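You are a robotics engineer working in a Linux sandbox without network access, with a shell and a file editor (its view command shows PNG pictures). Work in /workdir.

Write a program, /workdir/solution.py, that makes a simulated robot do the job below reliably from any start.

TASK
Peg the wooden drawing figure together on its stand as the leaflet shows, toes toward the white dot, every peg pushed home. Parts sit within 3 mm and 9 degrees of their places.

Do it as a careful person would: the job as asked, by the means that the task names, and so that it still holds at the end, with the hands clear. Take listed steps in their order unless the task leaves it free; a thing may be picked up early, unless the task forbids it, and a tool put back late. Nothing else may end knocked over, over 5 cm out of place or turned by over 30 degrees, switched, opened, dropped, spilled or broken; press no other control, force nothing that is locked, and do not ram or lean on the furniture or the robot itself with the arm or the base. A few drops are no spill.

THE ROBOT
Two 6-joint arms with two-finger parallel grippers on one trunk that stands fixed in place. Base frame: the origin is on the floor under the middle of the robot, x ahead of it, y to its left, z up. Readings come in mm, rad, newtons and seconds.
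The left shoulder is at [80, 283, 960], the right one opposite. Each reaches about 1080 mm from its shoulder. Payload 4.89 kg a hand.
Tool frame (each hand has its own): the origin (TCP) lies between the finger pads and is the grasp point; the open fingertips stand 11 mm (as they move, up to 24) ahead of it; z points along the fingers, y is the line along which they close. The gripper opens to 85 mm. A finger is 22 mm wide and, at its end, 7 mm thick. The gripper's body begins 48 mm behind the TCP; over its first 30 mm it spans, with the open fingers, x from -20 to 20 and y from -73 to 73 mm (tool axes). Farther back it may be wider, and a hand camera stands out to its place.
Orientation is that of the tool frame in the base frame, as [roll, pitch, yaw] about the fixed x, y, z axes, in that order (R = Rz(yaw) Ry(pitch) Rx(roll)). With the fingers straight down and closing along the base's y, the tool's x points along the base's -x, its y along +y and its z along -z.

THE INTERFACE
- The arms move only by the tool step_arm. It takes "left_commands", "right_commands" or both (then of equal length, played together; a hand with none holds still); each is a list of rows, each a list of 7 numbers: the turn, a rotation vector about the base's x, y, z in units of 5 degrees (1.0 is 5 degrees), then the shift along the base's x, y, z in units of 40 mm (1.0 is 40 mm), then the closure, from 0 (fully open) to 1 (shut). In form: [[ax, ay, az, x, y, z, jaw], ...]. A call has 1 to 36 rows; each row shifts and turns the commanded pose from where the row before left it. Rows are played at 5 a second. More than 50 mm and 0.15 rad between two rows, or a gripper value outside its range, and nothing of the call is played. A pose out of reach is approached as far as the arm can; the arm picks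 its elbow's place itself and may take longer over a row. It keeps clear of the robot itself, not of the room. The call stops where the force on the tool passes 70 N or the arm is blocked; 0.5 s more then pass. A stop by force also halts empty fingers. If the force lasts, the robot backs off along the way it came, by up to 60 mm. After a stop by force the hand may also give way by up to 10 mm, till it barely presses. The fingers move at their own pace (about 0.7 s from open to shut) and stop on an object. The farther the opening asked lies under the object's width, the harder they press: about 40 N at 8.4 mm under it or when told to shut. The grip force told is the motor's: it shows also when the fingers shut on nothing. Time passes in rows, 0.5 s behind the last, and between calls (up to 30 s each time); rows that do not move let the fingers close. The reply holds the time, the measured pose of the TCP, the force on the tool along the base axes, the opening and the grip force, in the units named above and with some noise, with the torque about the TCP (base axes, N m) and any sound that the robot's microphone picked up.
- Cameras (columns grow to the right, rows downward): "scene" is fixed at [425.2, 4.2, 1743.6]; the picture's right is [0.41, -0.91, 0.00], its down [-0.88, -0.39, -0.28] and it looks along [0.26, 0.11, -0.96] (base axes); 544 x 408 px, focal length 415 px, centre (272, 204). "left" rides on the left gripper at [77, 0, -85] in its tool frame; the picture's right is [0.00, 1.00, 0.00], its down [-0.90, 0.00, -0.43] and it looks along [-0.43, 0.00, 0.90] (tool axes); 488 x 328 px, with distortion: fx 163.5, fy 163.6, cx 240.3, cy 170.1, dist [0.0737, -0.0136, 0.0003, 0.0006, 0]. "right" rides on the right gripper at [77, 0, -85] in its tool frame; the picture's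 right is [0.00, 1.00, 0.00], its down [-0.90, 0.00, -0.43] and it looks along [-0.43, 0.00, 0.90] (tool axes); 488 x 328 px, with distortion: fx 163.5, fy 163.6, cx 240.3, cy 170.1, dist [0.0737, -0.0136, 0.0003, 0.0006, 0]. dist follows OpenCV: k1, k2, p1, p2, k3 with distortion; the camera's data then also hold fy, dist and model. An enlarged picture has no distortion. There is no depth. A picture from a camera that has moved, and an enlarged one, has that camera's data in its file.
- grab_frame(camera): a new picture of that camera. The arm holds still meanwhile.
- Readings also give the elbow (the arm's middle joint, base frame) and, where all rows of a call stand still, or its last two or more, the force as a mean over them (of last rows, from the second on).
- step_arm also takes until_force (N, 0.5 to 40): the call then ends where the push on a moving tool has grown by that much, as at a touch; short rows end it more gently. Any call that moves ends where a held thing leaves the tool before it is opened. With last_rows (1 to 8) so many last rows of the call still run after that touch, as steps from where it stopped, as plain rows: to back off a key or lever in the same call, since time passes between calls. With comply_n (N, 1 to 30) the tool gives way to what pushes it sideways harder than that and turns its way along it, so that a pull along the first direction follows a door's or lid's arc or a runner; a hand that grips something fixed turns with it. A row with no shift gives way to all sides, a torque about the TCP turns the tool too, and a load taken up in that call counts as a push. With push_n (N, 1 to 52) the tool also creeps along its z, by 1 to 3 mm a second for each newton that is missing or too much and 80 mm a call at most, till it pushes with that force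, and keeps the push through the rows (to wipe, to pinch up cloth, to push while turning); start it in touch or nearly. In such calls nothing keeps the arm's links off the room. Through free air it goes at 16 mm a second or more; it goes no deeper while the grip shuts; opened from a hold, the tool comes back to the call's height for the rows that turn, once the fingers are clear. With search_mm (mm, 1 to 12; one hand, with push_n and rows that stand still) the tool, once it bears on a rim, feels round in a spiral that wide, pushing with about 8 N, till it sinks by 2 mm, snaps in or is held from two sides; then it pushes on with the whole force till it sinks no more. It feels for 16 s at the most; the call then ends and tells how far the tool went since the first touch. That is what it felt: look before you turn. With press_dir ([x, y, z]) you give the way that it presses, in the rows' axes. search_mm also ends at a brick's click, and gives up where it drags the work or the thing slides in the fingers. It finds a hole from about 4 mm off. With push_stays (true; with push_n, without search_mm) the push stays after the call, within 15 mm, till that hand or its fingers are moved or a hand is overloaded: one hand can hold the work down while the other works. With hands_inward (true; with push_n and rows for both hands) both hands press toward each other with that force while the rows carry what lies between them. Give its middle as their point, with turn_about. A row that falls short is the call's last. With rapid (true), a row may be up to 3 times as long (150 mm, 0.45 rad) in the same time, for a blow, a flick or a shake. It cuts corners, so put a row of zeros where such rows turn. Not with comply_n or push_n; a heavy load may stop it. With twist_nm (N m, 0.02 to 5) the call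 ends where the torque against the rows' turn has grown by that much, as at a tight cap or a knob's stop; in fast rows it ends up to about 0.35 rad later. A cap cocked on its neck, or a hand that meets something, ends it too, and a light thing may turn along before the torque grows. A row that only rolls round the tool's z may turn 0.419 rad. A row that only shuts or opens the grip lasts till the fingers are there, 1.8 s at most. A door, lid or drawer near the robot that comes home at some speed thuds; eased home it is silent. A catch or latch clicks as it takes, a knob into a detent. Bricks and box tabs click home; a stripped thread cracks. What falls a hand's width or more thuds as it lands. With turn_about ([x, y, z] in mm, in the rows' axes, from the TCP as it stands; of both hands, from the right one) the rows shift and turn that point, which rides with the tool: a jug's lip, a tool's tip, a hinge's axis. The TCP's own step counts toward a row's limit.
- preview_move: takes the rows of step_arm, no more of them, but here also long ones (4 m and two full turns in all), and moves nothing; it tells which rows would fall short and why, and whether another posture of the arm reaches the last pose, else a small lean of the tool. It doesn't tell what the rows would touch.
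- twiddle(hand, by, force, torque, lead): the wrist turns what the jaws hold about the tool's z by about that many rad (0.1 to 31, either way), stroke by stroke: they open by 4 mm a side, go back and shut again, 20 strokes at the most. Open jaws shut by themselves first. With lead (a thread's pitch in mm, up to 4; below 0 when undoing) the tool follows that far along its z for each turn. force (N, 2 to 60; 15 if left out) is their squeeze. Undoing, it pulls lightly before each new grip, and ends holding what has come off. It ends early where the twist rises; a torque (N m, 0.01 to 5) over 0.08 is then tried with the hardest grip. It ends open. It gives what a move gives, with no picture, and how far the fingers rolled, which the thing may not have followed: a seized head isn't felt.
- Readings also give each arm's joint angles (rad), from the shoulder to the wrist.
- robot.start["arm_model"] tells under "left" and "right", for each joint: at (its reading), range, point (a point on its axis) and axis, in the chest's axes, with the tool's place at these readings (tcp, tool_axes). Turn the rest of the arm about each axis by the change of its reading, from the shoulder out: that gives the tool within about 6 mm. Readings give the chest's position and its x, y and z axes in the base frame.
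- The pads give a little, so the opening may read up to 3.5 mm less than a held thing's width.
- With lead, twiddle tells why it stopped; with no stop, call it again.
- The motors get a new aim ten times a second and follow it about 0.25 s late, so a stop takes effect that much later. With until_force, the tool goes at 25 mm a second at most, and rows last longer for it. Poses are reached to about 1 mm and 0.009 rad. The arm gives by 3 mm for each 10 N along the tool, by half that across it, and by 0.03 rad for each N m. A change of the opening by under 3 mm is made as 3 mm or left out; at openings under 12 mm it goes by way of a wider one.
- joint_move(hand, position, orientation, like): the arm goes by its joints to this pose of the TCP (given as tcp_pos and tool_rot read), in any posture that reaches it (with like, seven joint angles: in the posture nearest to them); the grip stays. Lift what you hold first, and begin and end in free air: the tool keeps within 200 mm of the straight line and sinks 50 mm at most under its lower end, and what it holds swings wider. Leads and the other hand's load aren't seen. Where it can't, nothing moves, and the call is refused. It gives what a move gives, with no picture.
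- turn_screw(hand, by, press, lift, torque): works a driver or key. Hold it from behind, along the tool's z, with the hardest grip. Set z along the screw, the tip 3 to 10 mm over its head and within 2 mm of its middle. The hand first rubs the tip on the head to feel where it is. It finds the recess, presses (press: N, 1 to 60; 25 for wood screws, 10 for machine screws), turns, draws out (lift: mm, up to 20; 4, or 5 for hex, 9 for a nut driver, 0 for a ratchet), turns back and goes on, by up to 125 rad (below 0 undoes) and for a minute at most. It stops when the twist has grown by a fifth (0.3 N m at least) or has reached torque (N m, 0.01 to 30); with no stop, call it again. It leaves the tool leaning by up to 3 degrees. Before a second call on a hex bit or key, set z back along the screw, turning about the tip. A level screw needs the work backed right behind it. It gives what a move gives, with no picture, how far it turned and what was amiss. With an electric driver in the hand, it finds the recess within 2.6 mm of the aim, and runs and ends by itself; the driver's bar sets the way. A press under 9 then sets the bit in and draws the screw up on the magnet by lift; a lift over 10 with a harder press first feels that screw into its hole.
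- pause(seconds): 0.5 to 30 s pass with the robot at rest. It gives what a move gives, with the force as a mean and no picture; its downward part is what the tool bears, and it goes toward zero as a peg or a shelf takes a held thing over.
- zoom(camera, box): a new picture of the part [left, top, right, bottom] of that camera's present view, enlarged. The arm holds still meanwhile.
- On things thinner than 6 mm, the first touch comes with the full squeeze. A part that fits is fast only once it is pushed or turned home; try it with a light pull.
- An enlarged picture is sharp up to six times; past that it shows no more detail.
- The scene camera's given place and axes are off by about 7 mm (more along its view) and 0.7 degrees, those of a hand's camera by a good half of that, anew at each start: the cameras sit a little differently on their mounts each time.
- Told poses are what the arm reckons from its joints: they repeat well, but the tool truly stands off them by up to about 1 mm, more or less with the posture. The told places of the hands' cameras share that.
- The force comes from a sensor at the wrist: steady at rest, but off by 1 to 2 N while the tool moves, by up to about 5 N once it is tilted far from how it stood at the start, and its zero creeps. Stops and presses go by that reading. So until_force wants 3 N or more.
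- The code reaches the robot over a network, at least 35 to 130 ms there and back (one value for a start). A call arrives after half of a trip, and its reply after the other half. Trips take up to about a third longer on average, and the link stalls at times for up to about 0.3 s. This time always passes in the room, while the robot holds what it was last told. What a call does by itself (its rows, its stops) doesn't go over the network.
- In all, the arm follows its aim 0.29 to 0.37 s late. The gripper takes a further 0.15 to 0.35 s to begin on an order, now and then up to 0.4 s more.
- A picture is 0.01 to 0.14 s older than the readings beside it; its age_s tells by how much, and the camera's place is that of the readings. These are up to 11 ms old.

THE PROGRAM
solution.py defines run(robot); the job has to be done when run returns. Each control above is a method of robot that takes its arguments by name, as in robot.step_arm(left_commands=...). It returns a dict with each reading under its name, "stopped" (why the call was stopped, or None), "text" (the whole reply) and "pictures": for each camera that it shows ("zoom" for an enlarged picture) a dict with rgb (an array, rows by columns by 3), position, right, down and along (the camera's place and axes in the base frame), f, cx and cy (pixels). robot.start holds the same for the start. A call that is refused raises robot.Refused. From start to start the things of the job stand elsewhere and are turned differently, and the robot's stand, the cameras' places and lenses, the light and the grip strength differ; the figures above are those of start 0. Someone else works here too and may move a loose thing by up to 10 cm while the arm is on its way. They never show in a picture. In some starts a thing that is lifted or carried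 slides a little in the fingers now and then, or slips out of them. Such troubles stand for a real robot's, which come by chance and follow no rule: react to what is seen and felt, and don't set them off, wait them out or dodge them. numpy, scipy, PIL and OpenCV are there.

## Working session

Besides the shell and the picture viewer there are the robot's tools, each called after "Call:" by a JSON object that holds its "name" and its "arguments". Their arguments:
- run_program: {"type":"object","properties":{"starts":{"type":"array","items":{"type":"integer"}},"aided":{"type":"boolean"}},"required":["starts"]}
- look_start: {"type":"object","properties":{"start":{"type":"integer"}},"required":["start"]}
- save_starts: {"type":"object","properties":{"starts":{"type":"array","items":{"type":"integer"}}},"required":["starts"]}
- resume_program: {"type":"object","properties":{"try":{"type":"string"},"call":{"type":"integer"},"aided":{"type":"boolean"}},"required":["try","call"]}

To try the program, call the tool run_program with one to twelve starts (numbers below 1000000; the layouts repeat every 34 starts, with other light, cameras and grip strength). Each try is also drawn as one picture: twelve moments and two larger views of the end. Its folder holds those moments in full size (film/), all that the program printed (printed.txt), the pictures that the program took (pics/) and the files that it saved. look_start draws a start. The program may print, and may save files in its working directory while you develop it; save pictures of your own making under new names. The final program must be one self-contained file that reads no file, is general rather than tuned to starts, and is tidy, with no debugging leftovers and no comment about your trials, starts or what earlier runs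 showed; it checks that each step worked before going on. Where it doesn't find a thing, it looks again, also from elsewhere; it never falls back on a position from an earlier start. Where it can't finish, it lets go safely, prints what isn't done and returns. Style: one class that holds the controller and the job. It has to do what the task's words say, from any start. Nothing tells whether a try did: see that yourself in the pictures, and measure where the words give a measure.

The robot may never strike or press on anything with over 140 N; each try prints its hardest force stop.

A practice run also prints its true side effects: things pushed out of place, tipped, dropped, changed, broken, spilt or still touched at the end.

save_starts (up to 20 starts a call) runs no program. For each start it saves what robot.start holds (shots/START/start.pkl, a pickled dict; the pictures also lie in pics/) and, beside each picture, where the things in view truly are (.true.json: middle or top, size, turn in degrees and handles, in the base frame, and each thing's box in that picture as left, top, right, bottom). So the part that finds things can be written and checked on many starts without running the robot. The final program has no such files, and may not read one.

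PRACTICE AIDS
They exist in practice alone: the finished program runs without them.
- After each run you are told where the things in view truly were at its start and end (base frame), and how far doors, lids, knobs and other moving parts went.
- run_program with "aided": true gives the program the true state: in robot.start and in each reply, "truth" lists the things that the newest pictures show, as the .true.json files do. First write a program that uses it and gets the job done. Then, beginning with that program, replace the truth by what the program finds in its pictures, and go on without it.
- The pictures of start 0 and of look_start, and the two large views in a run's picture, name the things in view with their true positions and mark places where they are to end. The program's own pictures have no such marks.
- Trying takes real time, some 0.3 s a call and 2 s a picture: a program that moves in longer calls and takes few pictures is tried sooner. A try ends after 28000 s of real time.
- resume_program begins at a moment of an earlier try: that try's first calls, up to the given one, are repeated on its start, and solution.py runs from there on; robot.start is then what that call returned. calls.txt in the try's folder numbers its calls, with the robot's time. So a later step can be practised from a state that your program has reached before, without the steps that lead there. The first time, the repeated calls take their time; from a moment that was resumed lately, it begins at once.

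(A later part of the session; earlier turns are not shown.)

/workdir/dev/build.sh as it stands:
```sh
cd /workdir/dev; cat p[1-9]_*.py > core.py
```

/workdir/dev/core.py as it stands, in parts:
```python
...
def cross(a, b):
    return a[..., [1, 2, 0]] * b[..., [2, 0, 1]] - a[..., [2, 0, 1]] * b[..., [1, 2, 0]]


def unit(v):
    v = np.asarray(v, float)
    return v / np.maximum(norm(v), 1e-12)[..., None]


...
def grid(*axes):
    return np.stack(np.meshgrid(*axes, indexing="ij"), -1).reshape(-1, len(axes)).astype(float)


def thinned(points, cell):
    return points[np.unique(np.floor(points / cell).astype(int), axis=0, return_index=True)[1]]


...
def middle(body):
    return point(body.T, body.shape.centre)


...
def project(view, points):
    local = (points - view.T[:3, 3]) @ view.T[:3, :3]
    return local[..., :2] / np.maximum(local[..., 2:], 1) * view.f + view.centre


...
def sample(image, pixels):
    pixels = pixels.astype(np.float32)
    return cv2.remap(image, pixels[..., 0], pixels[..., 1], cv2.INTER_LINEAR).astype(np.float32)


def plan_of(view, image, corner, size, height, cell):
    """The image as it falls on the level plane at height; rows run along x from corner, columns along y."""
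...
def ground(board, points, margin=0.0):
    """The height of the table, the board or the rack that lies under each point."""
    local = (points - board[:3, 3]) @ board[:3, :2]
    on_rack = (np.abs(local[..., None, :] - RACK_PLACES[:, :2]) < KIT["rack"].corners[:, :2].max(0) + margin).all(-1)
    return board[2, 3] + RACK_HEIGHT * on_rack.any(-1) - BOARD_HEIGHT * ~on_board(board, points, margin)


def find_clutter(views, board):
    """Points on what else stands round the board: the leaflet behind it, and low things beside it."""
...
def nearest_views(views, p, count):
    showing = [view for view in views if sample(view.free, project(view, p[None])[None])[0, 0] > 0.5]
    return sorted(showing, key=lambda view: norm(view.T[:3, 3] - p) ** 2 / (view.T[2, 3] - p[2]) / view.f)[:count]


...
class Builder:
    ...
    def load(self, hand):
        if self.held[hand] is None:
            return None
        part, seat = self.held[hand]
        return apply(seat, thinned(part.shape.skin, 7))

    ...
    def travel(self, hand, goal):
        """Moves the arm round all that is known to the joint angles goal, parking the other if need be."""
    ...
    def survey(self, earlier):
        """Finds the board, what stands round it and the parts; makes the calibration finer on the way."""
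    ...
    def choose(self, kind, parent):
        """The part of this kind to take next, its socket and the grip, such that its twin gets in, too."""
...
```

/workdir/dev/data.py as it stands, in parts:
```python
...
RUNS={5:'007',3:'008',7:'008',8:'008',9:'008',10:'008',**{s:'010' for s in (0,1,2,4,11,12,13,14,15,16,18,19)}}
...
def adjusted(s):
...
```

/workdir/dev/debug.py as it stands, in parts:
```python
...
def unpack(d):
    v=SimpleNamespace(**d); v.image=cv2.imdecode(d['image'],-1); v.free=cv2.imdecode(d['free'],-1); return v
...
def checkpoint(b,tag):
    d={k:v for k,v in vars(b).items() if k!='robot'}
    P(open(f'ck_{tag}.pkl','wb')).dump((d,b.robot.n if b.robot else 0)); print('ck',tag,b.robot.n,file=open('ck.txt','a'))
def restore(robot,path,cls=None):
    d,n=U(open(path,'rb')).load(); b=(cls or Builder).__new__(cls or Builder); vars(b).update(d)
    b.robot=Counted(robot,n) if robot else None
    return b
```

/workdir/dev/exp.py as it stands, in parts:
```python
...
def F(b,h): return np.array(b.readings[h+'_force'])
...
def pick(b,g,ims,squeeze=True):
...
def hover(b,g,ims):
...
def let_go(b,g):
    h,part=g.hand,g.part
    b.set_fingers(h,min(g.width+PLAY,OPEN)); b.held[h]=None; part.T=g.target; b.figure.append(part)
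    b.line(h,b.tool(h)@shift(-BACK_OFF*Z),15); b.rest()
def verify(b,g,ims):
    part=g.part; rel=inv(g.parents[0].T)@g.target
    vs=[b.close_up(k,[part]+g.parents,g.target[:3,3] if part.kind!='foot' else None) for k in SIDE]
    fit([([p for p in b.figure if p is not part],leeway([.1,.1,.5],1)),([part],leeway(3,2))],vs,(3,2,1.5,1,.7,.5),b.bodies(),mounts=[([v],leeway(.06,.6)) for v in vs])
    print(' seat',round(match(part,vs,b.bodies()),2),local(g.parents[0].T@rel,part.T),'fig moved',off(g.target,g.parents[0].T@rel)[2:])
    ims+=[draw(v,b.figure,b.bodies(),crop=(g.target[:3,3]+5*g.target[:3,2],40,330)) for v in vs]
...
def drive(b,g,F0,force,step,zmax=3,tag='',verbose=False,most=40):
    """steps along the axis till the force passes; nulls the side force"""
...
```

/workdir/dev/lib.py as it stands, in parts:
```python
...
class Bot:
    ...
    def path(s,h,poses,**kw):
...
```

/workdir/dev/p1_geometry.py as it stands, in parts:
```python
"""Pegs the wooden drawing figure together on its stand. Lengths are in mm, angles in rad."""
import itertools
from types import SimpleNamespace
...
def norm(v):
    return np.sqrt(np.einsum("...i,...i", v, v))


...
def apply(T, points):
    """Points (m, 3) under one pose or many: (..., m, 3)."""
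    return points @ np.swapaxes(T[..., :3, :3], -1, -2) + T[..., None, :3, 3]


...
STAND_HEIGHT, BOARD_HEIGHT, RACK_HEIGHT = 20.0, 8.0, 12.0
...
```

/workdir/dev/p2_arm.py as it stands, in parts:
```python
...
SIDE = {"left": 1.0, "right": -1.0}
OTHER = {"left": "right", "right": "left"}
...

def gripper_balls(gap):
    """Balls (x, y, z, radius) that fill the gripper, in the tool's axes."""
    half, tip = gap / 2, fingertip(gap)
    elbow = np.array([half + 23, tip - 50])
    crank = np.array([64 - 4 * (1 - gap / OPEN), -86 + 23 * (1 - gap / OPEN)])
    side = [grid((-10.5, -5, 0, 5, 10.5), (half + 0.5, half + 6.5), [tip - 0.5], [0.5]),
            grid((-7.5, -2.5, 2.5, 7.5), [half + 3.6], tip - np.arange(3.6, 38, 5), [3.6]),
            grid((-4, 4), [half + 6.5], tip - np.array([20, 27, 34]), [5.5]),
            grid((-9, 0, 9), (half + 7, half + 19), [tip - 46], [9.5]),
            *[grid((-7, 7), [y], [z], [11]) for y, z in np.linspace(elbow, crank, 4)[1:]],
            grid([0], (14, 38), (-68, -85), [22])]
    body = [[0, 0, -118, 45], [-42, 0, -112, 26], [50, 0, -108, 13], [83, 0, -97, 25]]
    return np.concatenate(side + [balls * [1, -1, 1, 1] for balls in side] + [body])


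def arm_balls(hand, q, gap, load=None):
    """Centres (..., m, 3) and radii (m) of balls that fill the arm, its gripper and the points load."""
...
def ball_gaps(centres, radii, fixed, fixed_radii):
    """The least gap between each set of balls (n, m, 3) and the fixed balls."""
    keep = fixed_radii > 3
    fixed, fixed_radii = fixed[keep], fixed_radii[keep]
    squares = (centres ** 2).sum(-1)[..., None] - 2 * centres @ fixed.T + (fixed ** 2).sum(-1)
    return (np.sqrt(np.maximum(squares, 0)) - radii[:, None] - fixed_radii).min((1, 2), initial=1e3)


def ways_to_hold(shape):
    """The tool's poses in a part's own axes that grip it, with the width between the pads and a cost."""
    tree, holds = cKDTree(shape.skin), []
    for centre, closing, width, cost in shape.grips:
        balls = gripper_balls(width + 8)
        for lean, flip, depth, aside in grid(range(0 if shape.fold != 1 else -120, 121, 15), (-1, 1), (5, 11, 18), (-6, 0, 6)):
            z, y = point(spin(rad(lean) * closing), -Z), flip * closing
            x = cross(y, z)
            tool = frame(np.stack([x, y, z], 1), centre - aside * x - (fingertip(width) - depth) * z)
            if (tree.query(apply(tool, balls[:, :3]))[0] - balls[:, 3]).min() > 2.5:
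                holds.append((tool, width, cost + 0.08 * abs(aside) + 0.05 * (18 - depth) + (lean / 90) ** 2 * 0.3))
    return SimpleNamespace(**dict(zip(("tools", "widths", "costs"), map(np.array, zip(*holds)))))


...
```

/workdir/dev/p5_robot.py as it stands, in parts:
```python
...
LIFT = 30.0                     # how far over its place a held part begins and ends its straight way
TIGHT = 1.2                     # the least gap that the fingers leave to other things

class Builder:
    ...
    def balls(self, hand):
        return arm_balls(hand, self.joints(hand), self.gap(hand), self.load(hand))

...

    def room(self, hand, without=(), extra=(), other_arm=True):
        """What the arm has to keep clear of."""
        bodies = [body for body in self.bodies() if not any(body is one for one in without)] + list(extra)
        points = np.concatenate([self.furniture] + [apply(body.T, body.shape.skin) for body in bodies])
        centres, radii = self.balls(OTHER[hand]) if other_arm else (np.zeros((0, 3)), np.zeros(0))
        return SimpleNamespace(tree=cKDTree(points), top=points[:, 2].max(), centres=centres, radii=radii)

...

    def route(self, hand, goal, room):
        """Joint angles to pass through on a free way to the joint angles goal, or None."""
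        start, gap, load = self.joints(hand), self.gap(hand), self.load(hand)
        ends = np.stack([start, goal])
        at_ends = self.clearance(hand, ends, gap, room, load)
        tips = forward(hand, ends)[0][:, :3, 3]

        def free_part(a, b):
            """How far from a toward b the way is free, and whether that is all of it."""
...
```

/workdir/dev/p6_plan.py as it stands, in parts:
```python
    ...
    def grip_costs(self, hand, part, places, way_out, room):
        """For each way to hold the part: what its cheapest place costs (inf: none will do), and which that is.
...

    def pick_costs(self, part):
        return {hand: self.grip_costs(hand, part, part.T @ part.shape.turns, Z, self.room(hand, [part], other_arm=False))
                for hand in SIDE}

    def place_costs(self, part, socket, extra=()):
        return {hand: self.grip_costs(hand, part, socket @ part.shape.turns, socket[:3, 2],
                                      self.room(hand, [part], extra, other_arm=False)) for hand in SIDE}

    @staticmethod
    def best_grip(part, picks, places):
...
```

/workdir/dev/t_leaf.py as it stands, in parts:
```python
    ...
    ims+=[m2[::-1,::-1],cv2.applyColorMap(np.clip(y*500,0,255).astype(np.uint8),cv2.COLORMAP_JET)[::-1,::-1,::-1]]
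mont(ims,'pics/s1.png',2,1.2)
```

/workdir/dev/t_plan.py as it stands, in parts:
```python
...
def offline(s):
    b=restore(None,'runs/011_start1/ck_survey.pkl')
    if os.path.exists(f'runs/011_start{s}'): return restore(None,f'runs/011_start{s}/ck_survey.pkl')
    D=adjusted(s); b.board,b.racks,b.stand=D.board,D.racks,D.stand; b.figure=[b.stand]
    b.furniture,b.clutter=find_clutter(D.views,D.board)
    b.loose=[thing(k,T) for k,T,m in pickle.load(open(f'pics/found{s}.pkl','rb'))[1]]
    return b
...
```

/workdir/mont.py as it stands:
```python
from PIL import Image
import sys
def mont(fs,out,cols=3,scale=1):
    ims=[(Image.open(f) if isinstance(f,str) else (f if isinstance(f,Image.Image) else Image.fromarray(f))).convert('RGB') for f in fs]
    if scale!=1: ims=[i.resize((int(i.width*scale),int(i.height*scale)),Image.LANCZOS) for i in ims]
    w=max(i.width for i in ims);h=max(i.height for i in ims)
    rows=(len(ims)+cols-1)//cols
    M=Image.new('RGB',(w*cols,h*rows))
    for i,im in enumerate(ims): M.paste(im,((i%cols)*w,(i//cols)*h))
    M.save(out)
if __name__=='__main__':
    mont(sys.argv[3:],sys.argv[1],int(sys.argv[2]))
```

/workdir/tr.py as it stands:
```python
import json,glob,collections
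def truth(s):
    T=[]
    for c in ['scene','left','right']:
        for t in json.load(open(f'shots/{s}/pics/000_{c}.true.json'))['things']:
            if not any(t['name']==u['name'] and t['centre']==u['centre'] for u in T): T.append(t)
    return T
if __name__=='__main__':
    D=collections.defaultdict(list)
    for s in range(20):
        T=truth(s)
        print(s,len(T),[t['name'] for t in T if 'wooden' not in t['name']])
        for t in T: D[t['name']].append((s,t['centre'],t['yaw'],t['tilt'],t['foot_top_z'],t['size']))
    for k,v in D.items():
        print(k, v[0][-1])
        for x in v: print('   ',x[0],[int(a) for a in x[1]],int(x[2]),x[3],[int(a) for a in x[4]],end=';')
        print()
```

Call:
{"name": "resume_program", "arguments": {"try": "012_start1", "call": 246}}

```text
start 1: the program ran to its end; ended at 324 s after 44 calls; force stops 0; side effects: figure foot is still touched; picture: runs/015_start1/film.png
truly, at the start (base frame, mm): figure stand middle [689.0, 54.0, 748.0], turned 131.0 degrees; wooden foot middle [738.0, 262.0, 753.0], turned -171.0 degrees; wooden shin middle [690.0, 363.0, 772.0], turned -90.0 degrees; wooden thigh middle [630.0, 386.0, 747.0], turned 177.0 degrees; wooden foot middle [611.0, -172.0, 753.0], turned -17.0 degrees; wooden shin middle [879.0, -263.0, 772.0], turned -90.0 degrees; wooden thigh middle [750.0, -377.0, 739.0], turned 44.0 degrees; wooden pelvis middle [823.0, 155.0, 757.0], turned -136.0 degrees; waist ball middle [913.0, -300.0, 752.0], turned -115.0 degrees; wooden chest middle [879.0, -107.0, 769.0], turned -90.0 degrees; wooden neck middle [897.0, 125.0, 750.0], turned -40.0 degrees; wooden head middle [883.0, 19.0, 758.0], turned 3.0 degrees; red beret middle [829.0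, 279.0, 749.0], turned -165.0 degrees; wooden upper arm middle [674.0, 166.0, 764.0], turned 134.0 degrees; wooden forearm middle [614.0, 348.0, 760.0], turned -71.0 degrees; wooden hand middle [690.0, 285.0, 758.0], turned -90.0 degrees
truly, at the end (base frame, mm): figure stand middle [689.0, 54.0, 748.0], turned 131.0 degrees; wooden foot middle [687.0, 70.0, 778.0], turned 131.0 degrees; wooden shin middle [690.0, 363.0, 772.0], turned -90.0 degrees; wooden thigh middle [630.0, 386.0, 747.0], turned 177.0 degrees; wooden foot middle [704.0, 50.0, 763.0], turned 131.0 degrees; wooden shin middle [880.0, -263.0, 772.0], turned -90.0 degrees; wooden thigh middle [750.0, -377.0, 739.0], turned 44.0 degrees; wooden pelvis middle [823.0, 155.0, 757.0], turned -136.0 degrees; waist ball middle [913.0, -301.0, 752.0], turned -115.0 degrees; wooden chest middle [880.0, -107.0, 769.0], turned -90.0 degrees; wooden neck middle [897.0, 124.0, 750.0], turned -40.0 degrees; wooden head middle [883.0, 19.0, 758.0], turned 3.0 degrees; red beret middle [829.0, 279.0, 749.0], turned -165.0 degrees; wooden upper arm middle [674.0, 166.0, 764.0], turned 134.0 degrees; wooden forearm middle [614.0, 348.0, 760.0], turned -71.0 degrees; wooden upper arm middle [919.0, -251.0, 764.0], turned -173.0 degrees
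 look foot left 0.9 [-0.5   0.03  0.2   0.47 -0.17 -0.05]
 gap 33.6 w 33.7 grip 41.4 F [0.  0.4 1. ] err [-0.16 -0.23  0.2   0.65  0.23 -0.56]
 held None 33.6 0.73 [ 0.49  0.3   0.31  0.41 -0.13 -0.93]
left [723.  273.6 929.6] 33.6 41.3 None
left [716.  170.7 872.1] 33.6 40.7 None
left [687.9  69.5 811.1] 33.6 41.0 None
left [687.5  69.5 794.7] 33.6 40.7 None
right [ 650.8 -450.5 1063.9] 33.6 40.5 None
right [ 759.9 -345.7  992.8] 33.6 41.0 None
right [ 806.2 -211.4  914.8] 33.6 40.9 None
right [778.7 -70.5 836. ] 33.6 40.9 None
right [737.8  -6.4 796.7] 33.6 40.6 None
```

View /workdir/runs/015_start1/m.png

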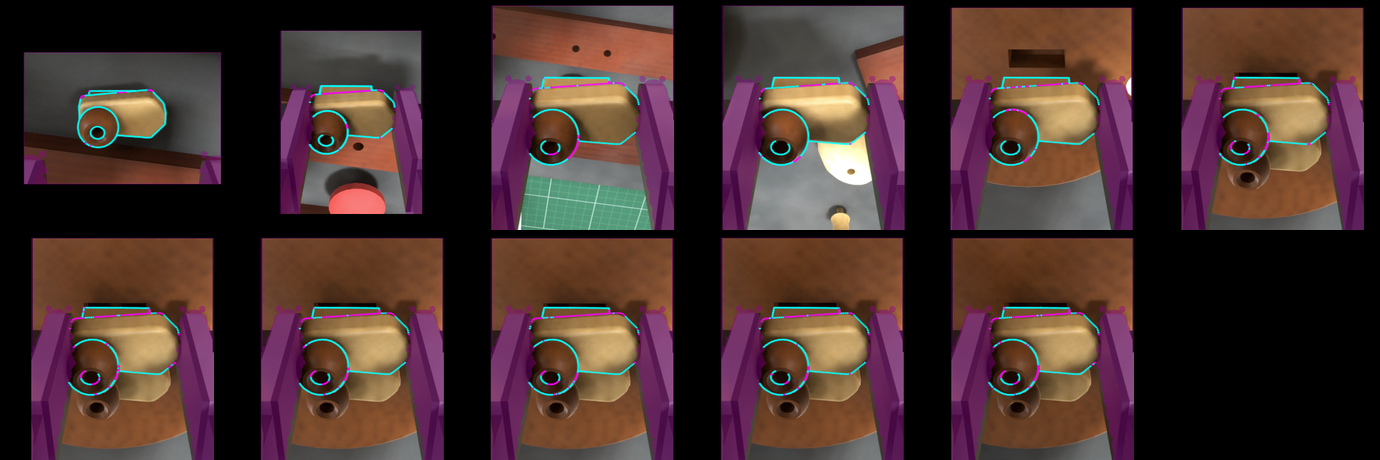

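```bash
cd /workdir && cat > solution.py <<'EOF'
import sys; sys.path.insert(0,'/workdir/dev')
from exp import *
def run(robot):
    b=restore(robot,'/workdir/runs/012_start1/ck_1.pkl'); ims=[]
    try:
        for kind,parent in [('foot','stand'),('shin','foot')]:
            g=b.choose(kind,parent); b.travel(OTHER[g.hand],PARKED)
            pick(b,g,ims); hover(b,g,ims); F0=F(b,g.hand); b.g=g; checkpoint(b,f'hover{len(b.figure)}')
            for k,f in enumerate((2,8,16,30)):
                drive(b,g,F0,f,1.5,tag=f'push {f}',verbose=k==0,most=20); drive(b,g,F0,-5,-1.5,tag='pull',most=25)
            drive(b,g,F0,25,2,tag='push',most=20); drive(b,g,F0,1,-2,tag='relax')
            let_go(b,g); verify(b,g,ims)
            checkpoint(b,f'{len(b.figure)-1}')
    finally: mont(ims,'m.png',6,.7)
EOF
```

```text
(no output)
```

Call:
{"name": "resume_program", "arguments": {"try": "012_start1", "call": 246}}

```text
start 1: the program ran to its end; ended at 657 s after 255 calls; force stops 0; side effects: none; picture: runs/016_start1/film.png
truly, at the start (base frame, mm): figure stand middle [689.0, 54.0, 748.0], turned 131.0 degrees; wooden foot middle [738.0, 262.0, 753.0], turned -171.0 degrees; wooden shin middle [690.0, 363.0, 772.0], turned -90.0 degrees; wooden thigh middle [630.0, 386.0, 747.0], turned 177.0 degrees; wooden foot middle [611.0, -172.0, 753.0], turned -17.0 degrees; wooden shin middle [879.0, -263.0, 772.0], turned -90.0 degrees; wooden thigh middle [750.0, -377.0, 739.0], turned 44.0 degrees; wooden pelvis middle [823.0, 155.0, 757.0], turned -136.0 degrees; waist ball middle [913.0, -300.0, 752.0], turned -115.0 degrees; wooden chest middle [879.0, -107.0, 769.0], turned -90.0 degrees; wooden neck middle [897.0, 125.0, 750.0], turned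 -40.0 degrees; wooden head middle [883.0, 19.0, 758.0], turned 3.0 degrees; red beret middle [829.0, 279.0, 749.0], turned -165.0 degrees; wooden upper arm middle [674.0, 166.0, 764.0], turned 134.0 degrees; wooden forearm middle [614.0, 348.0, 760.0], turned -71.0 degrees; wooden hand middle [690.0, 285.0, 758.0], turned -90.0 degrees
truly, at the end (base frame, mm): figure stand middle [687.0, 54.0, 748.0], turned 131.0 degrees; wooden foot middle [686.0, 70.0, 763.0], turned 131.0 degrees; wooden shin middle [695.0, 45.0, 801.0], turned -167.0 degrees; wooden thigh middle [630.0, 386.0, 747.0], turned 177.0 degrees; wooden foot middle [702.0, 51.0, 763.0], turned 131.0 degrees; wooden shin middle [880.0, -263.0, 772.0], turned -90.0 degrees; wooden thigh middle [750.0, -377.0, 739.0], turned 44.0 degrees; wooden pelvis middle [823.0, 155.0, 757.0], turned -136.0 degrees; waist ball middle [914.0, -301.0, 752.0], turned -115.0 degrees; wooden chest middle [880.0, -107.0, 769.0], turned -90.0 degrees; wooden neck middle [897.0, 124.0, 750.0], turned -40.0 degrees; wooden head middle [883.0, 19.0, 758.0], turned 3.0 degrees; red beret middle [829.0, 279.0, 749.0], turned -165.0 degrees; wooden upper arm middle [674.0, 166.0, 764.0], turned 134.0 degrees; wooden hand middle [690.0, 285.0, 758.0], turned -90.0 degrees; wooden upper arm middle [919.0, -251.0, 764.0], turned -173.0 degrees
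 look foot left 0.91 [-0.43  0.02  0.18  0.28 -0.18 -0.19]
 gap 33.6 w 33.7 grip 41.4 F [0.  0.5 0.6] err [-0.14 -0.03 -0.01 -0.26  0.06  0.07]
 held None 33.6 0.74 [ 0.61  0.37  0.14  0.65 -0.23 -0.79]
 joint m 0.65 0.5 dpart [ 0.41  0.36  0.54 -0.35  0.67  0.87] dfig [ 0.12  0.32 -0.08 -0.06] rel [ 0.56  0.19  0.32 -0.37  0.69 14.57]
 move err [-0.23  0.12 -0.09 -0.07 -0.13 -0.24]
 joint m 0.69 0.49 dpart [ 0.4   0.46  0.53 -0.14  0.25  0.13] dfig [ 0.06  0.11 -0.04  0.09] rel [ 0.16  0.39  0.38 -0.18 -0.05 11.83]
 move err [ 0.4   0.13  0.38 -0.14 -0.01 -0.14]
   push 2 10.7:-0.2 9.0:0.0 7.8:-0.2 5.7:0.2 4.8:0.0 2.8:0.0 1.4:-0.3 0.7:2.2
   pull 1.7:-0.1 2.9:0.0 4.6:0.0
   push 8 1.7:-0.1 0.7:2.9 0.7:4.4 0.6:8.7
   pull 0.7:5.2 0.8:2.7 0.9:0.5 3.2:-0.2
   push 16 0.9:8.5 0.8:10.8(-2,-1) 0.7:14.4 0.6:16.4
   pull 1.0:3.9(2,1) 1.0:1.9(3,1) 1.3:0.1 3.3:-0.6
   push 30 0.2:22.0(-3,-0) 0.2:23.6 0.2:28.0(-2,-0) 0.2:30.2(-2,-3)
   pull 0.7:3.5(3,1) 0.7:1.3(3,1) 0.9:-0.1 3.1:-0.5
   push 0.5:15.4(-2,0) 0.5:18.0(-2,-2) 0.4:22.1(-3,-3) 0.5:25.3(-2,-0)
   relax 0.7:11.1(2,2) 0.9:6.4(3,3) 1.1:3.1(3,1) 0.9:-0.1(2,1)
 seat 0.91 [-0.17 -0.56  0.36  0.04 -0.09  0.19] fig moved [ 0.01 -0.86  0.52  0.02]
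 look shin left 0.95 [-0.14  0.26  0.03 -0.37 -0.44 -0.17]
 gap 15.5 w 16.2 grip 40.5 F [-0.1  0.8  0.4] err [-0.23  0.14  0.11 -0.12  0.3   0.26]
 held None 15.5 0.77 [-0.57 -0.16  0.04  0.09 -0.03 -0.14]
 joint m 0.8 0.84 dpart [ 0.07 -0.23  0.    0.92  0.4   0.38] dfig [-0.16 -0.37  0.12  0.09] rel [ 0.17 -0.25  0.32  0.59  0.97 14.62]
 move err [ 0.23  0.06 -0.19  0.06 -0.08 -0.3 ]
 joint m 0.81 0.85 dpart [-0.06 -0.13  0.02  0.01 -0.17 -0.05] dfig [-0.07 -0.08  0.06  0.13] rel [ 0.08  0.09 -0.1   0.07 -0.08 11.53]
 move err [ 0.12 -0.   -0.1  -0.03 -0.18 -0.47]
   push 2 10.5:0.0 9.0:-0.1 7.7:0.4 5.8:-0.1 4.5:0.1 2.5:0.4 1.6:0.2 -0.2:0.1 -0.4:2.4
   pull -0.3:0.6 1.3:-0.2 3.0:0.1
   push 8 0.2:0.2 -0.3:3.3 -0.3:6.4(-0,-2) -0.3:8.2
   pull -0.2:2.6 -0.1:0.7 1.3:0.4 3.1:-0.3
   push 16 -0.4:8.4 -0.5:11.9 -0.6:13.9 -0.7:17.6(-1,-2)
   pull -0.3:0.5 1.7:0.2 2.6:0.4 4.2:0.3
   push 30 -8.4:24.8 -9.7:25.1 -11.3:24.6 -12.8:25.1
   pull -0.3:-0.7 1.7:-0.3 2.7:-0.1 4.7:-0.3
   push -13.0:16.3 -13.2:20.1 -13.3:24.0 -14.7:25.1
   relax -14.5:10.7 -14.5:6.7 -14.5:2.9 -13.6:0.2
 seat 0.86 [ 0.77 -0.92 -0.12  0.25 -0.11  0.2 ] fig moved [ 0.03 -0.11  0.02 -0.13]
```

View /workdir/runs/016_start1/m.png

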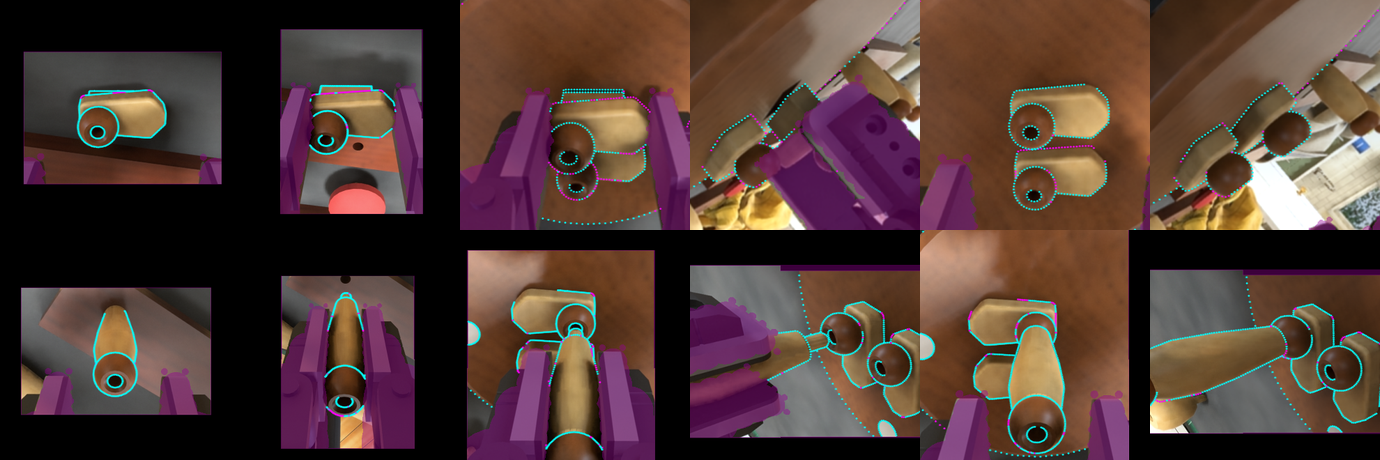

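```bash
cd /workdir
python - <<'EOF'
p='dev/p5_robot.py'; s=open(p).read()
a=s.index('    def room('); b=s.index('    def route(')
s=s[:a]+'''    def room(self, hand=None, without=(), extra=()):
        """What there is to keep clear of; with the other arm, if the hand is named."""
        bodies = [body for body in self.bodies() if not any(body is one for one in without)] + list(extra)
        points = np.concatenate([self.furniture] + [apply(body.T, body.shape.skin) for body in bodies])
        centres, radii = self.balls(OTHER[hand]) if hand else (np.zeros((0, 3)), np.zeros(0))
        return SimpleNamespace(cloud=make_cloud(points), centres=centres, radii=radii)

    def clearance(self, hand, q, gap, room, load=None, enough=30.0):
        """The least distance, up to enough, between the arm at joint angles (n, 6) and the room."""
        if len(q) > 300:
            return np.concatenate([self.clearance(hand, q[k:k + 300], gap, room, load, enough)
                                   for k in range(0, len(q), 300)])
        centres, radii = arm_balls(hand, q, gap, load)
        heights = centres[..., 2] - radii - self.table
        if self.board is None:
            heights -= UNSURVEYED
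        else:
            low = heights < enough + BOARD_HEIGHT + RACK_HEIGHT
            heights[low] -= ground(self.board, centres[low], 1.5) - self.table
        least = cloud_gaps(room.cloud, centres, radii, np.minimum(heights.min(1), enough))
        least = np.minimum(least, ball_gaps(centres, radii, room.centres, room.radii) - 6)
        wrist = (radii > 20) & (radii < 46)
        forearm = radii == 52
        own = norm(centres[:, wrist, None] - centres[:, None, forearm]) - radii[wrist, None] - 52
        return np.minimum(least, 4 * own.min((1, 2)))

'''+s[b:]
s=s.replace("TIGHT = 1.2 ","UNSURVEYED = 110.0              # how high the arms stay over the table till it is surveyed\nTIGHT = 1.2 ")
open(p,'w').write(s)
p='dev/p2_arm.py'; s=open(p).read()
s=s.replace('''def ways_to_hold''','''def make_cloud(points, cell=8.0):
    """Points to keep clear of, with a coarse map of how far they are at the least."""
    corner = points.min(0) - 110
    empty = np.ones(((points.max(0) + 110 - corner) / cell).astype(int), bool)
    empty[tuple(((points - corner) / cell).astype(int).T)] = False
    return SimpleNamespace(tree=cKDTree(points), corner=corner, cell=cell,
                           distances=cell * (ndimage.distance_transform_edt(empty) - 1.74))


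def cloud_gaps(cloud, centres, radii, enough):
    """The least gap, up to enough (n), between each set of balls (n, m, 3) and the cloud."""
    cells = ((centres - cloud.corner) / cloud.cell).astype(int).clip(0, np.array(cloud.distances.shape) - 1)
    gaps = cloud.distances[cells[..., 0], cells[..., 1], cells[..., 2]] - radii
    near = (gaps < enough[:, None]) & (enough > -5)[:, None]
    gaps[~near] = np.inf
    gaps[near] = cloud.tree.query(centres[near])[0] - np.broadcast_to(radii, near.shape)[near]
    return np.minimum(gaps.min(1), enough)


def ways_to_hold''')
s=s.replace("def gripper_balls(gap):","@functools.lru_cache(64)\ndef gripper_balls(gap):")
open(p,'w').write(s)
p='dev/p1_geometry.py'; s=open(p).read()
s=s.replace("import itertools","import functools\nimport itertools")
open(p,'w').write(s)
p='dev/p6_plan.py'; s=open(p).read()
a=s.index('    def pick_costs'); b=s.index('    @staticmethod')
s=s[:a]+'''    def pick_costs(self, part):
        room = self.room(without=[part])
        return {hand: self.grip_costs(hand, part, part.T @ part.shape.turns, Z, room) for hand in SIDE}

    def place_costs(self, part, socket, extra=()):
        room = self.room(without=[part], extra=extra)
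        return {hand: self.grip_costs(hand, part, socket @ part.shape.turns, socket[:3, 2], room) for hand in SIDE}

'''+s[b:]
open(p,'w').write(s)
EOF
sh dev/build.sh; python -m cProfile -s tottime dev/t_plan.py 1 | head -22 | cut -c1-200
```

```text
1 33s foot:l0/w34/d5/x0=1.2 foot:l0/w34/d5/x0=1.4 shin:l0/w16/d18/x0=0.6 shin:r0/w16/d18/x0=0.7 thigh:r75/w21/d5/x-6=2.8 thigh:l75/w21/d5/x-6=2.7 pelvi:l0/w29/d11/x0=1.3 waist:r0/w23/d5/x0=1.6 chest:r
         1995776 function calls (1977491 primitive calls) in 34.528 seconds

   Ordered by: internal time

   ncalls  tottime  percall  cumtime  percall filename:lineno(function)
     2325   24.265    0.010   25.074    0.011 core.py:385(cloud_gaps)
    60084    1.927    0.000    1.927    0.000 {method 'reduce' of 'numpy.ufunc' objects}
       60    1.753    0.029    1.753    0.029 {built-in method scipy.ndimage._nd_image.euclidean_feature_transform}
     6835    0.531    0.000    0.545    0.000 core.py:51(apply)
     9604    0.526    0.000    0.544    0.000 _methods.py:98(_clip)
2729/1035    0.422    0.000   29.363    0.028 core.py:1009(clearance)
      840    0.319    0.000    0.791    0.001 core.py:307(inverse)
     2325    0.305    0.000    0.642    0.000 core.py:754(ground)
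       12    0.300    0.025    0.460    0.038 core.py:395(ways_to_hold)
     2325    0.249    0.000    0.589    0.000 core.py:285(forward)
       60    0.235    0.004    2.604    0.043 core.py:376(make_cloud)
    14185    0.230    0.000    0.230    0.000 {built-in method numpy._core._multiarray_umath.c_einsum}
       60    0.218    0.004    2.207    0.037 _morphology.py:2436(distance_transform_edt)
    14864    0.211    0.000    0.211    0.000 core.py:22(cross)
       72    0.199    0.003    0.243    0.003 core.py:147(depth_in)
     2325    0.196    0.000    1.176    0.001 core.py:368(ball_gaps)
```

```bash
cd /workdir && python - <<'EOF'
p='dev/p2_arm.py'; s=open(p).read()
a=s.index('def make_cloud'); b=s.index('def ways_to_hold')
s=s[:a]+'''def make_cloud(points, cell=10.0):
    """Points to keep clear of: all of them, a few of them, and a map of how far they are at the least."""
    corner = points.min(0) - 100
    empty = np.ones(((points.max(0) + 100 - corner) / cell).astype(int), bool)
    empty[tuple(((points - corner) / cell).astype(int).T)] = False
    return SimpleNamespace(fine=cKDTree(points, compact_nodes=False), coarse=cKDTree(thinned(points, 4), compact_nodes=False),
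                           corner=corner, cell=cell, distances=cell * (ndimage.distance_transform_edt(empty) - 1.74))


def cloud_gaps(cloud, centres, radii, enough):
    """The least gap, up to enough (n), between each set of balls (n, m, 3) and the cloud."""
    cells = ((centres - cloud.corner) / cloud.cell).astype(int).clip(0, np.array(cloud.distances.shape) - 1)
    at_least = cloud.distances[cells[..., 0], cells[..., 1], cells[..., 2]] - radii
    for low, high, tree, slack in ((27, 70, cloud.coarse, 2), (6, 27, cloud.coarse, 1.5), (0, 6, cloud.fine, 0)):
        rows, balls = np.nonzero((at_least < enough[:, None]) & (enough > -3)[:, None] & (radii > low) & (radii <= high))
        bound = high + slack + max(enough.max(), 1)
        np.minimum.at(enough, rows, tree.query(centres[rows, balls], distance_upper_bound=bound)[0] - radii[balls] - slack)
    return enough


'''+s[b:]
open(p,'w').write(s)
EOF
sh dev/build.sh;  (python dev/t_plan.py 0 2 4 5 6 7 8 9 10 11 > /tmp/a.txt 2>&1 &  python dev/t_plan.py 1 3 12 13 14 15 16 17 18 19 > /tmp/b.txt 2>&1; wait); cat /tmp/a.txt /tmp/b.txt
```

```text
0 18s THIGH!! tilt86 at[654. 503. 748.] pick[0, 0] place[108, 90] THIGH!! tilt86 at[ 939. -131.  748.] pick[0, 12] place[94, 18]
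2 16s THIGH!! tilt86 at[813. 328. 748.] pick[0, 0] place[98, 108] THIGH!! tilt86 at[ 652. -212.  748.] pick[0, 0] place[95, 95] chest:r60/w75/d5/x-6=3.6 FOREARM!! tilt92 at[ 740. -304.  744.] pick[0, 0] place[41, 29] hand:r75/w8/d11/x-6=3.5
4 16s foot:l30/w18/d5/x6=4.8 THIGH!! tilt86 at[ 912. -251.  748.] pick[0, 0] place[85, 14] hand:l15/w15/d5/x0=3.0
5 16s FOOT!! tilt90 at[828. 175. 746.] pick[0, 0] place[65, 76] chest:r90/w41/d5/x0=4.0 hand:r30/w15/d5/x6=3.4
6 17s FOOT!! tilt1 at[880. 275. 753.] pick[0, 0] place[89, 26] THIGH!! tilt86 at[889. 412. 748.] pick[0, 0] place[108, 90] THIGH!! tilt85 at[ 697. -203.  748.] pick[0, 0] place[94, 10]
7 13s FOOT!! tilt91 at[589. 107. 737.] pick[0, 0] place[48, 0]
8 19s
9 17s PELVIS!! tilt101 at[724. 397. 751.] pick[12, 0] place[156, 126]
10 17s FOOT!! tilt0 at[741. 226. 753.] pick[0, 0] place[66, 50] THIGH!! tilt86 at[822. 350. 748.] pick[5, 0] place[108, 108] THIGH!! tilt86 at[ 836. -264.  748.] pick[0, 0] place[97, 95] chest:l60/w75/d5/x-6=4.6
11 17s THIGH!! tilt86 at[938. 508. 748.] pick[0, 0] place[117, 90] THIGH!! tilt97 at[ 977. -109.  749.] pick[0, 2] place[42, 18]
1 19s foot:l0/w34/d5/x0=1.2 foot:l0/w34/d5/x0=1.4 shin:l0/w16/d18/x0=0.6 shin:r0/w16/d18/x0=0.7 thigh:r75/w21/d5/x-6=2.8 thigh:l75/w21/d5/x-6=2.7 pelvi:l0/w29/d11/x0=1.3 waist:r0/w23/d5/x0=1.7 chest:r0/w29/d18/x0=0.6 neck:l0/w13/d5/x0=1.5 head:r60/w26/d18/x0=0.8 beret:l0/w35/d5/x0=1.4 upper:l60/w15/d18/x-6=1.3 upper:r15/w15/d5/x0=1.3 forea:r0/w12/d5/x0=1.5 forea:l60/w12/d18/x-6=1.5 hand:r0/w8/d5/x0=1.5 hand:l45/w8/d5/x6=2.0
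3 14s WAIST!! tilt178 at[ 705. -426.  739.] pick[0, 1] place[37, 33] upper:l105/w15/d5/x6=4.9 HAND!! tilt1 at[ 835. -313.  761.] pick[0, 54] place[6, 0]
12 16s foot:l15/w18/d11/x6=4.4 THIGH!! tilt86 at[ 824. -138.  748.] pick[0, 0] place[35, 22] BERET!! tilt44 at[912. 296. 752.] pick[0, 0] place[117, 99] HAND!! tilt1 at[690. 334. 762.] pick[55, 25] place[6, 2]
13 13s THIGH!! tilt86 at[857. 306. 748.] pick[0, 0] place[72, 66] WAIST!! tilt63 at[ 905. -453.  740.] pick[0, 0] place[31, 35] UPPER ARM!! tilt0 at[ 695. -391.  767.] pick[28, 79] place[11, 0] FOREARM!! tilt0 at[ 891. -296.  763.] pick[0, 57] place[19, 20] HAND!! tilt2 at[740. 185. 761.] pick[54, 58] place[0, 0]
14 14s FOOT!! tilt1 at[975.  96. 754.] pick[15, 2] place[15, 48] THIGH!! tilt86 at[ 778. -280.  748.] pick[0, 0] place[90, 102] THIGH!! tilt86 at[798. 267. 748.] pick[0, 0] place[59, 97] hand:r75/w8/d18/x-6=4.1
15 18s thigh:l90/w21/d5/x-6=3.5 NECK!! tilt93 at[787. 324. 745.] pick[0, 0] place[33, 30]
16 23s THIGH!! tilt86 at[855. 354. 747.] pick[6, 0] place[48, 45] PELVIS!! tilt101 at[838. 221. 751.] pick[8, 0] place[189, 163]
17 14s foot:l30/w18/d5/x6=4.0 THIGH!! tilt86 at[695. 402. 748.] pick[4, 0] place[78, 62] UPPER ARM!! tilt0 at[763. 251. 767.] pick[41, 30] place[0, 7] HAND!! tilt0 at[ 835. -214.  761.] pick[11, 55] place[6, 0]
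18 14s FOOT!! tilt0 at[914. 113. 754.] pick[22, 0] place[32, 45] THIGH!! tilt86 at[ 797. -328.  748.] pick[0, 0] place[64, 14] chest:r75/w75/d5/x0=3.8
19 17s THIGH!! tilt86 at[ 642. -214.  748.] pick[0, 0] place[48, 35] pelvi:l60/w45/d5/x-6=5.1
```

```bash
cd /workdir && cat > dev/t_plan2.py <<'EOF'
from t_plan import *
ims=[]
for a in sys.argv[1:]:
    s,x,y=map(int,a.split(':')); b=offline(s); p=min(b.loose,key=lambda p:norm(middle(p)[:2]-[x,y])); c=middle(p)
    r='011' if os.path.exists(f'runs/011_start{s}') else RUNS[s]
    views=[unpack(v) for v in pickle.load(open(f'runs/{r}_start{s}/survey.pkl','rb'))['views']] if r=='011' else adjusted(s).views
    v=nearest_views(views,c,1)[0]
    im=plan_of(v,v.image,c[:2]-70,(280,280),c[2],.5)[::-1,::-1].copy(); cv2.putText(im,a,(3,14),0,.45,(0,255,0)); ims.append(im)
mont(ims,'pics/s1.png',6)
EOF
python dev/t_plan2.py 0:654:503 0:939:-131 2:813:328 2:652:-212 2:740:-304 4:912:-251 5:828:175 6:880:275 6:889:412 6:697:-203 7:589:107 10:741:226 10:836:-264 11:938:508 11:977:-109 12:824:-138 12:912:296 13:857:306 13:905:-453 14:778:-280 14:798:267 15:787:324 18:797:-328 19:642:-214
```

```text
(no output)
```

View /workdir/pics/s1.png

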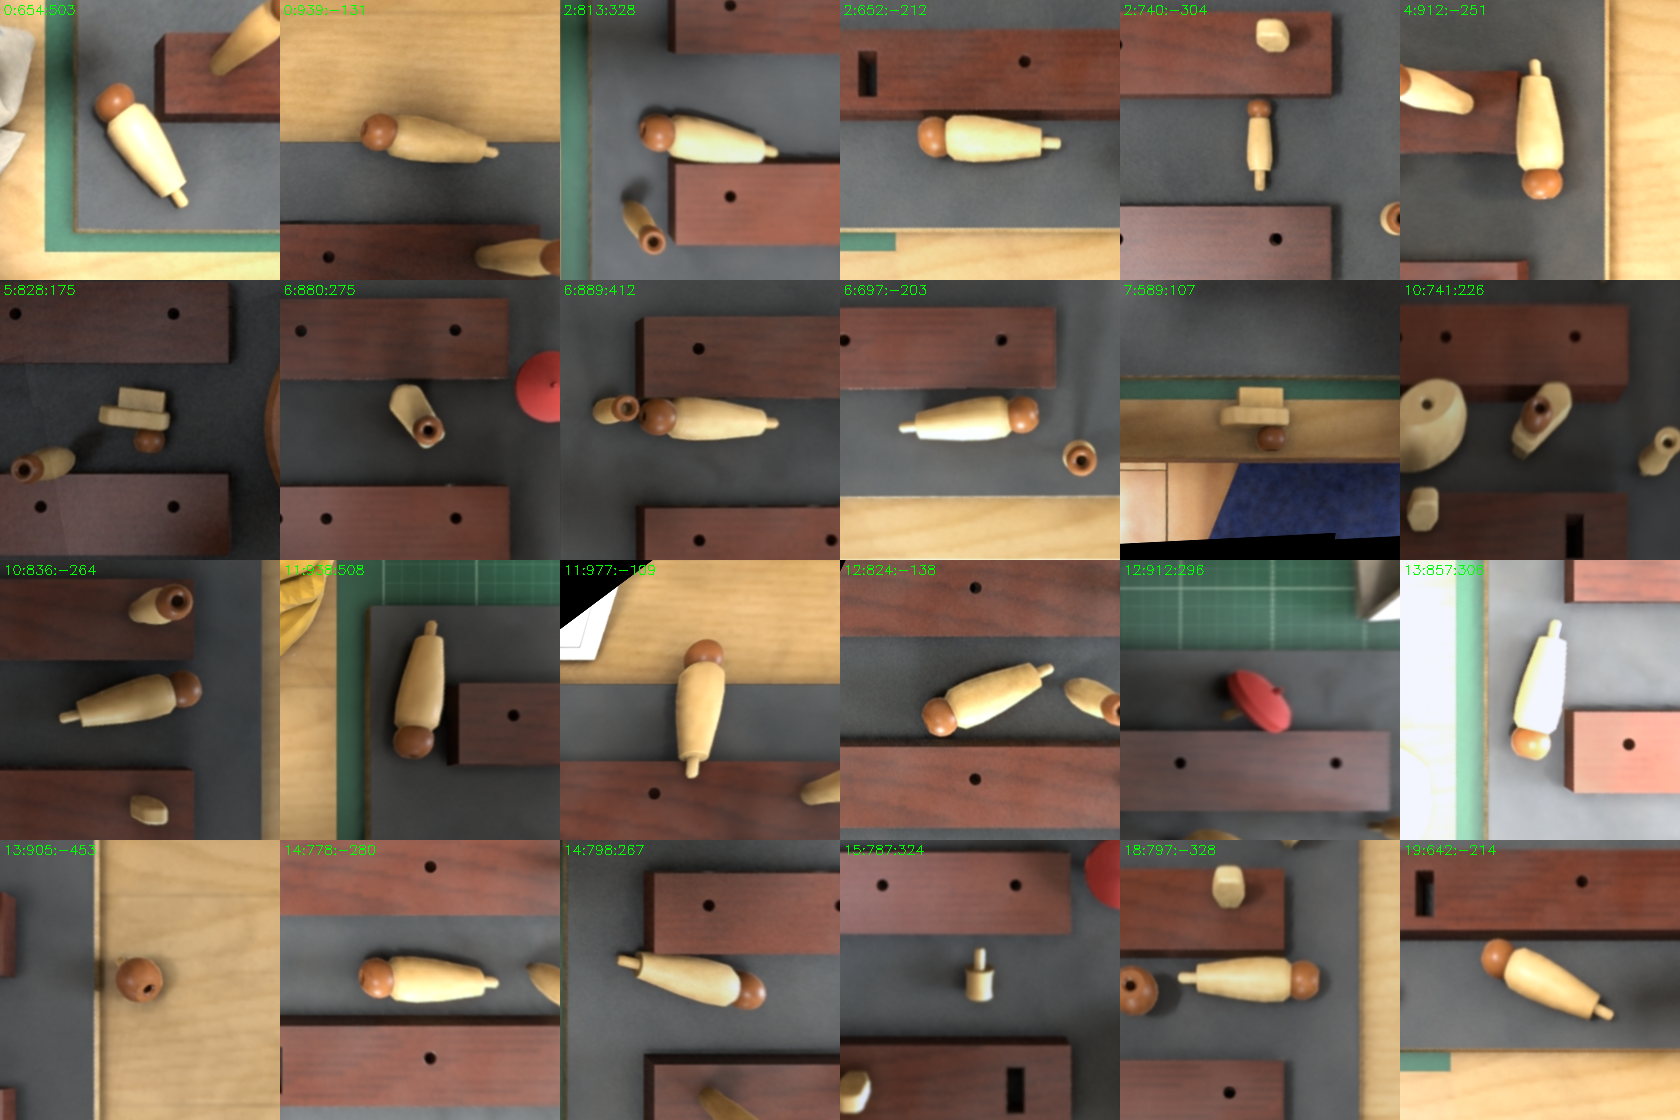

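```bash
cd /workdir && cat > dev/t_leaf2.py <<'EOF'
from data import *
ims=[]
for s in map(int,sys.argv[1:]):
    D=adjusted(s); furn,spots=find_clutter(D.views,D.board)
    w=furn[(abs(furn[:,2]-D.table)<1)]; w=w[(abs(w[:,1]-np.median(w[:,1]))<150)]
    k=np.polyfit(w[:,1],w[:,0],1); yc=np.median(w[:,1]); foot=np.array([np.polyval(k,yc)-5,yc,D.table]); u=unit([k[0],1,0]); n=cross(u,Z)
    vs=[unpack(v) for v in D.cal]+D.views; best=[]
    def plane(lean,dx):
        up=np.cos(lean)*Z+np.sin(lean)*n; G=grid(np.arange(360,0,-2),np.arange(260,-260,-2)); P=(foot+dx*n+G[:,:1]*up+G[:,1:]*u).reshape(180,260,3); out=[]
        for v in D.views:
            px=project(v,P); ok=(sample(v.free,px)>.99)&((P-v.T[:3,3])@v.T[:3,2]>30)&((v.T[:3,3]-foot)@n<0); g=sample(v.image,px)[...,2]
            out.append((g,ok,sample(v.image,px)))
        return out
    for lean in range(0,55,3):
      for dx in (-4,0,4,8):
        o=plane(rad(lean),dx); H=[(cv2.GaussianBlur(g,(0,0),1)-cv2.GaussianBlur(g,(0,0),4))*cv2.erode(ok.astype(np.uint8),np.ones((15,15))) for g,ok,_ in o]
        best.append((float(((sum(H))**2-sum(h*h for h in H)).sum()/sum((h*h).sum() for h in H)),lean,dx))
    best.sort(reverse=True); print(s,foot,D.board[:2,3],best[:3])
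    o=plane(rad(best[0][1]),best[0][2]); ims.append((sum(c*ok[...,None] for g,ok,c in o)/np.maximum(sum(ok for g,ok,c in o),1)[...,None]).astype(np.uint8))
mont(ims,'pics/s1.png',3,2)
EOF
python dev/t_leaf2.py 1 4 12
```

```text
1 [971.78  45.6  730.14] [774.7  49.6] [(4.27095890045166, 30, -4), (3.941091775894165, 27, -4), (3.4744019508361816, 33, -4)]
4 [1012.29  131.45  730.45] [825.11  99.45] [(3.4714722633361816, 30, -4), (3.339467763900757, 27, -4), (3.2827417850494385, 33, -4)]
12 [969.87  16.37 731.05] [774.67  99.37] [(3.910750389099121, 30, -4), (3.694878101348877, 33, -4), (3.5152816772460938, 27, -4)]
```

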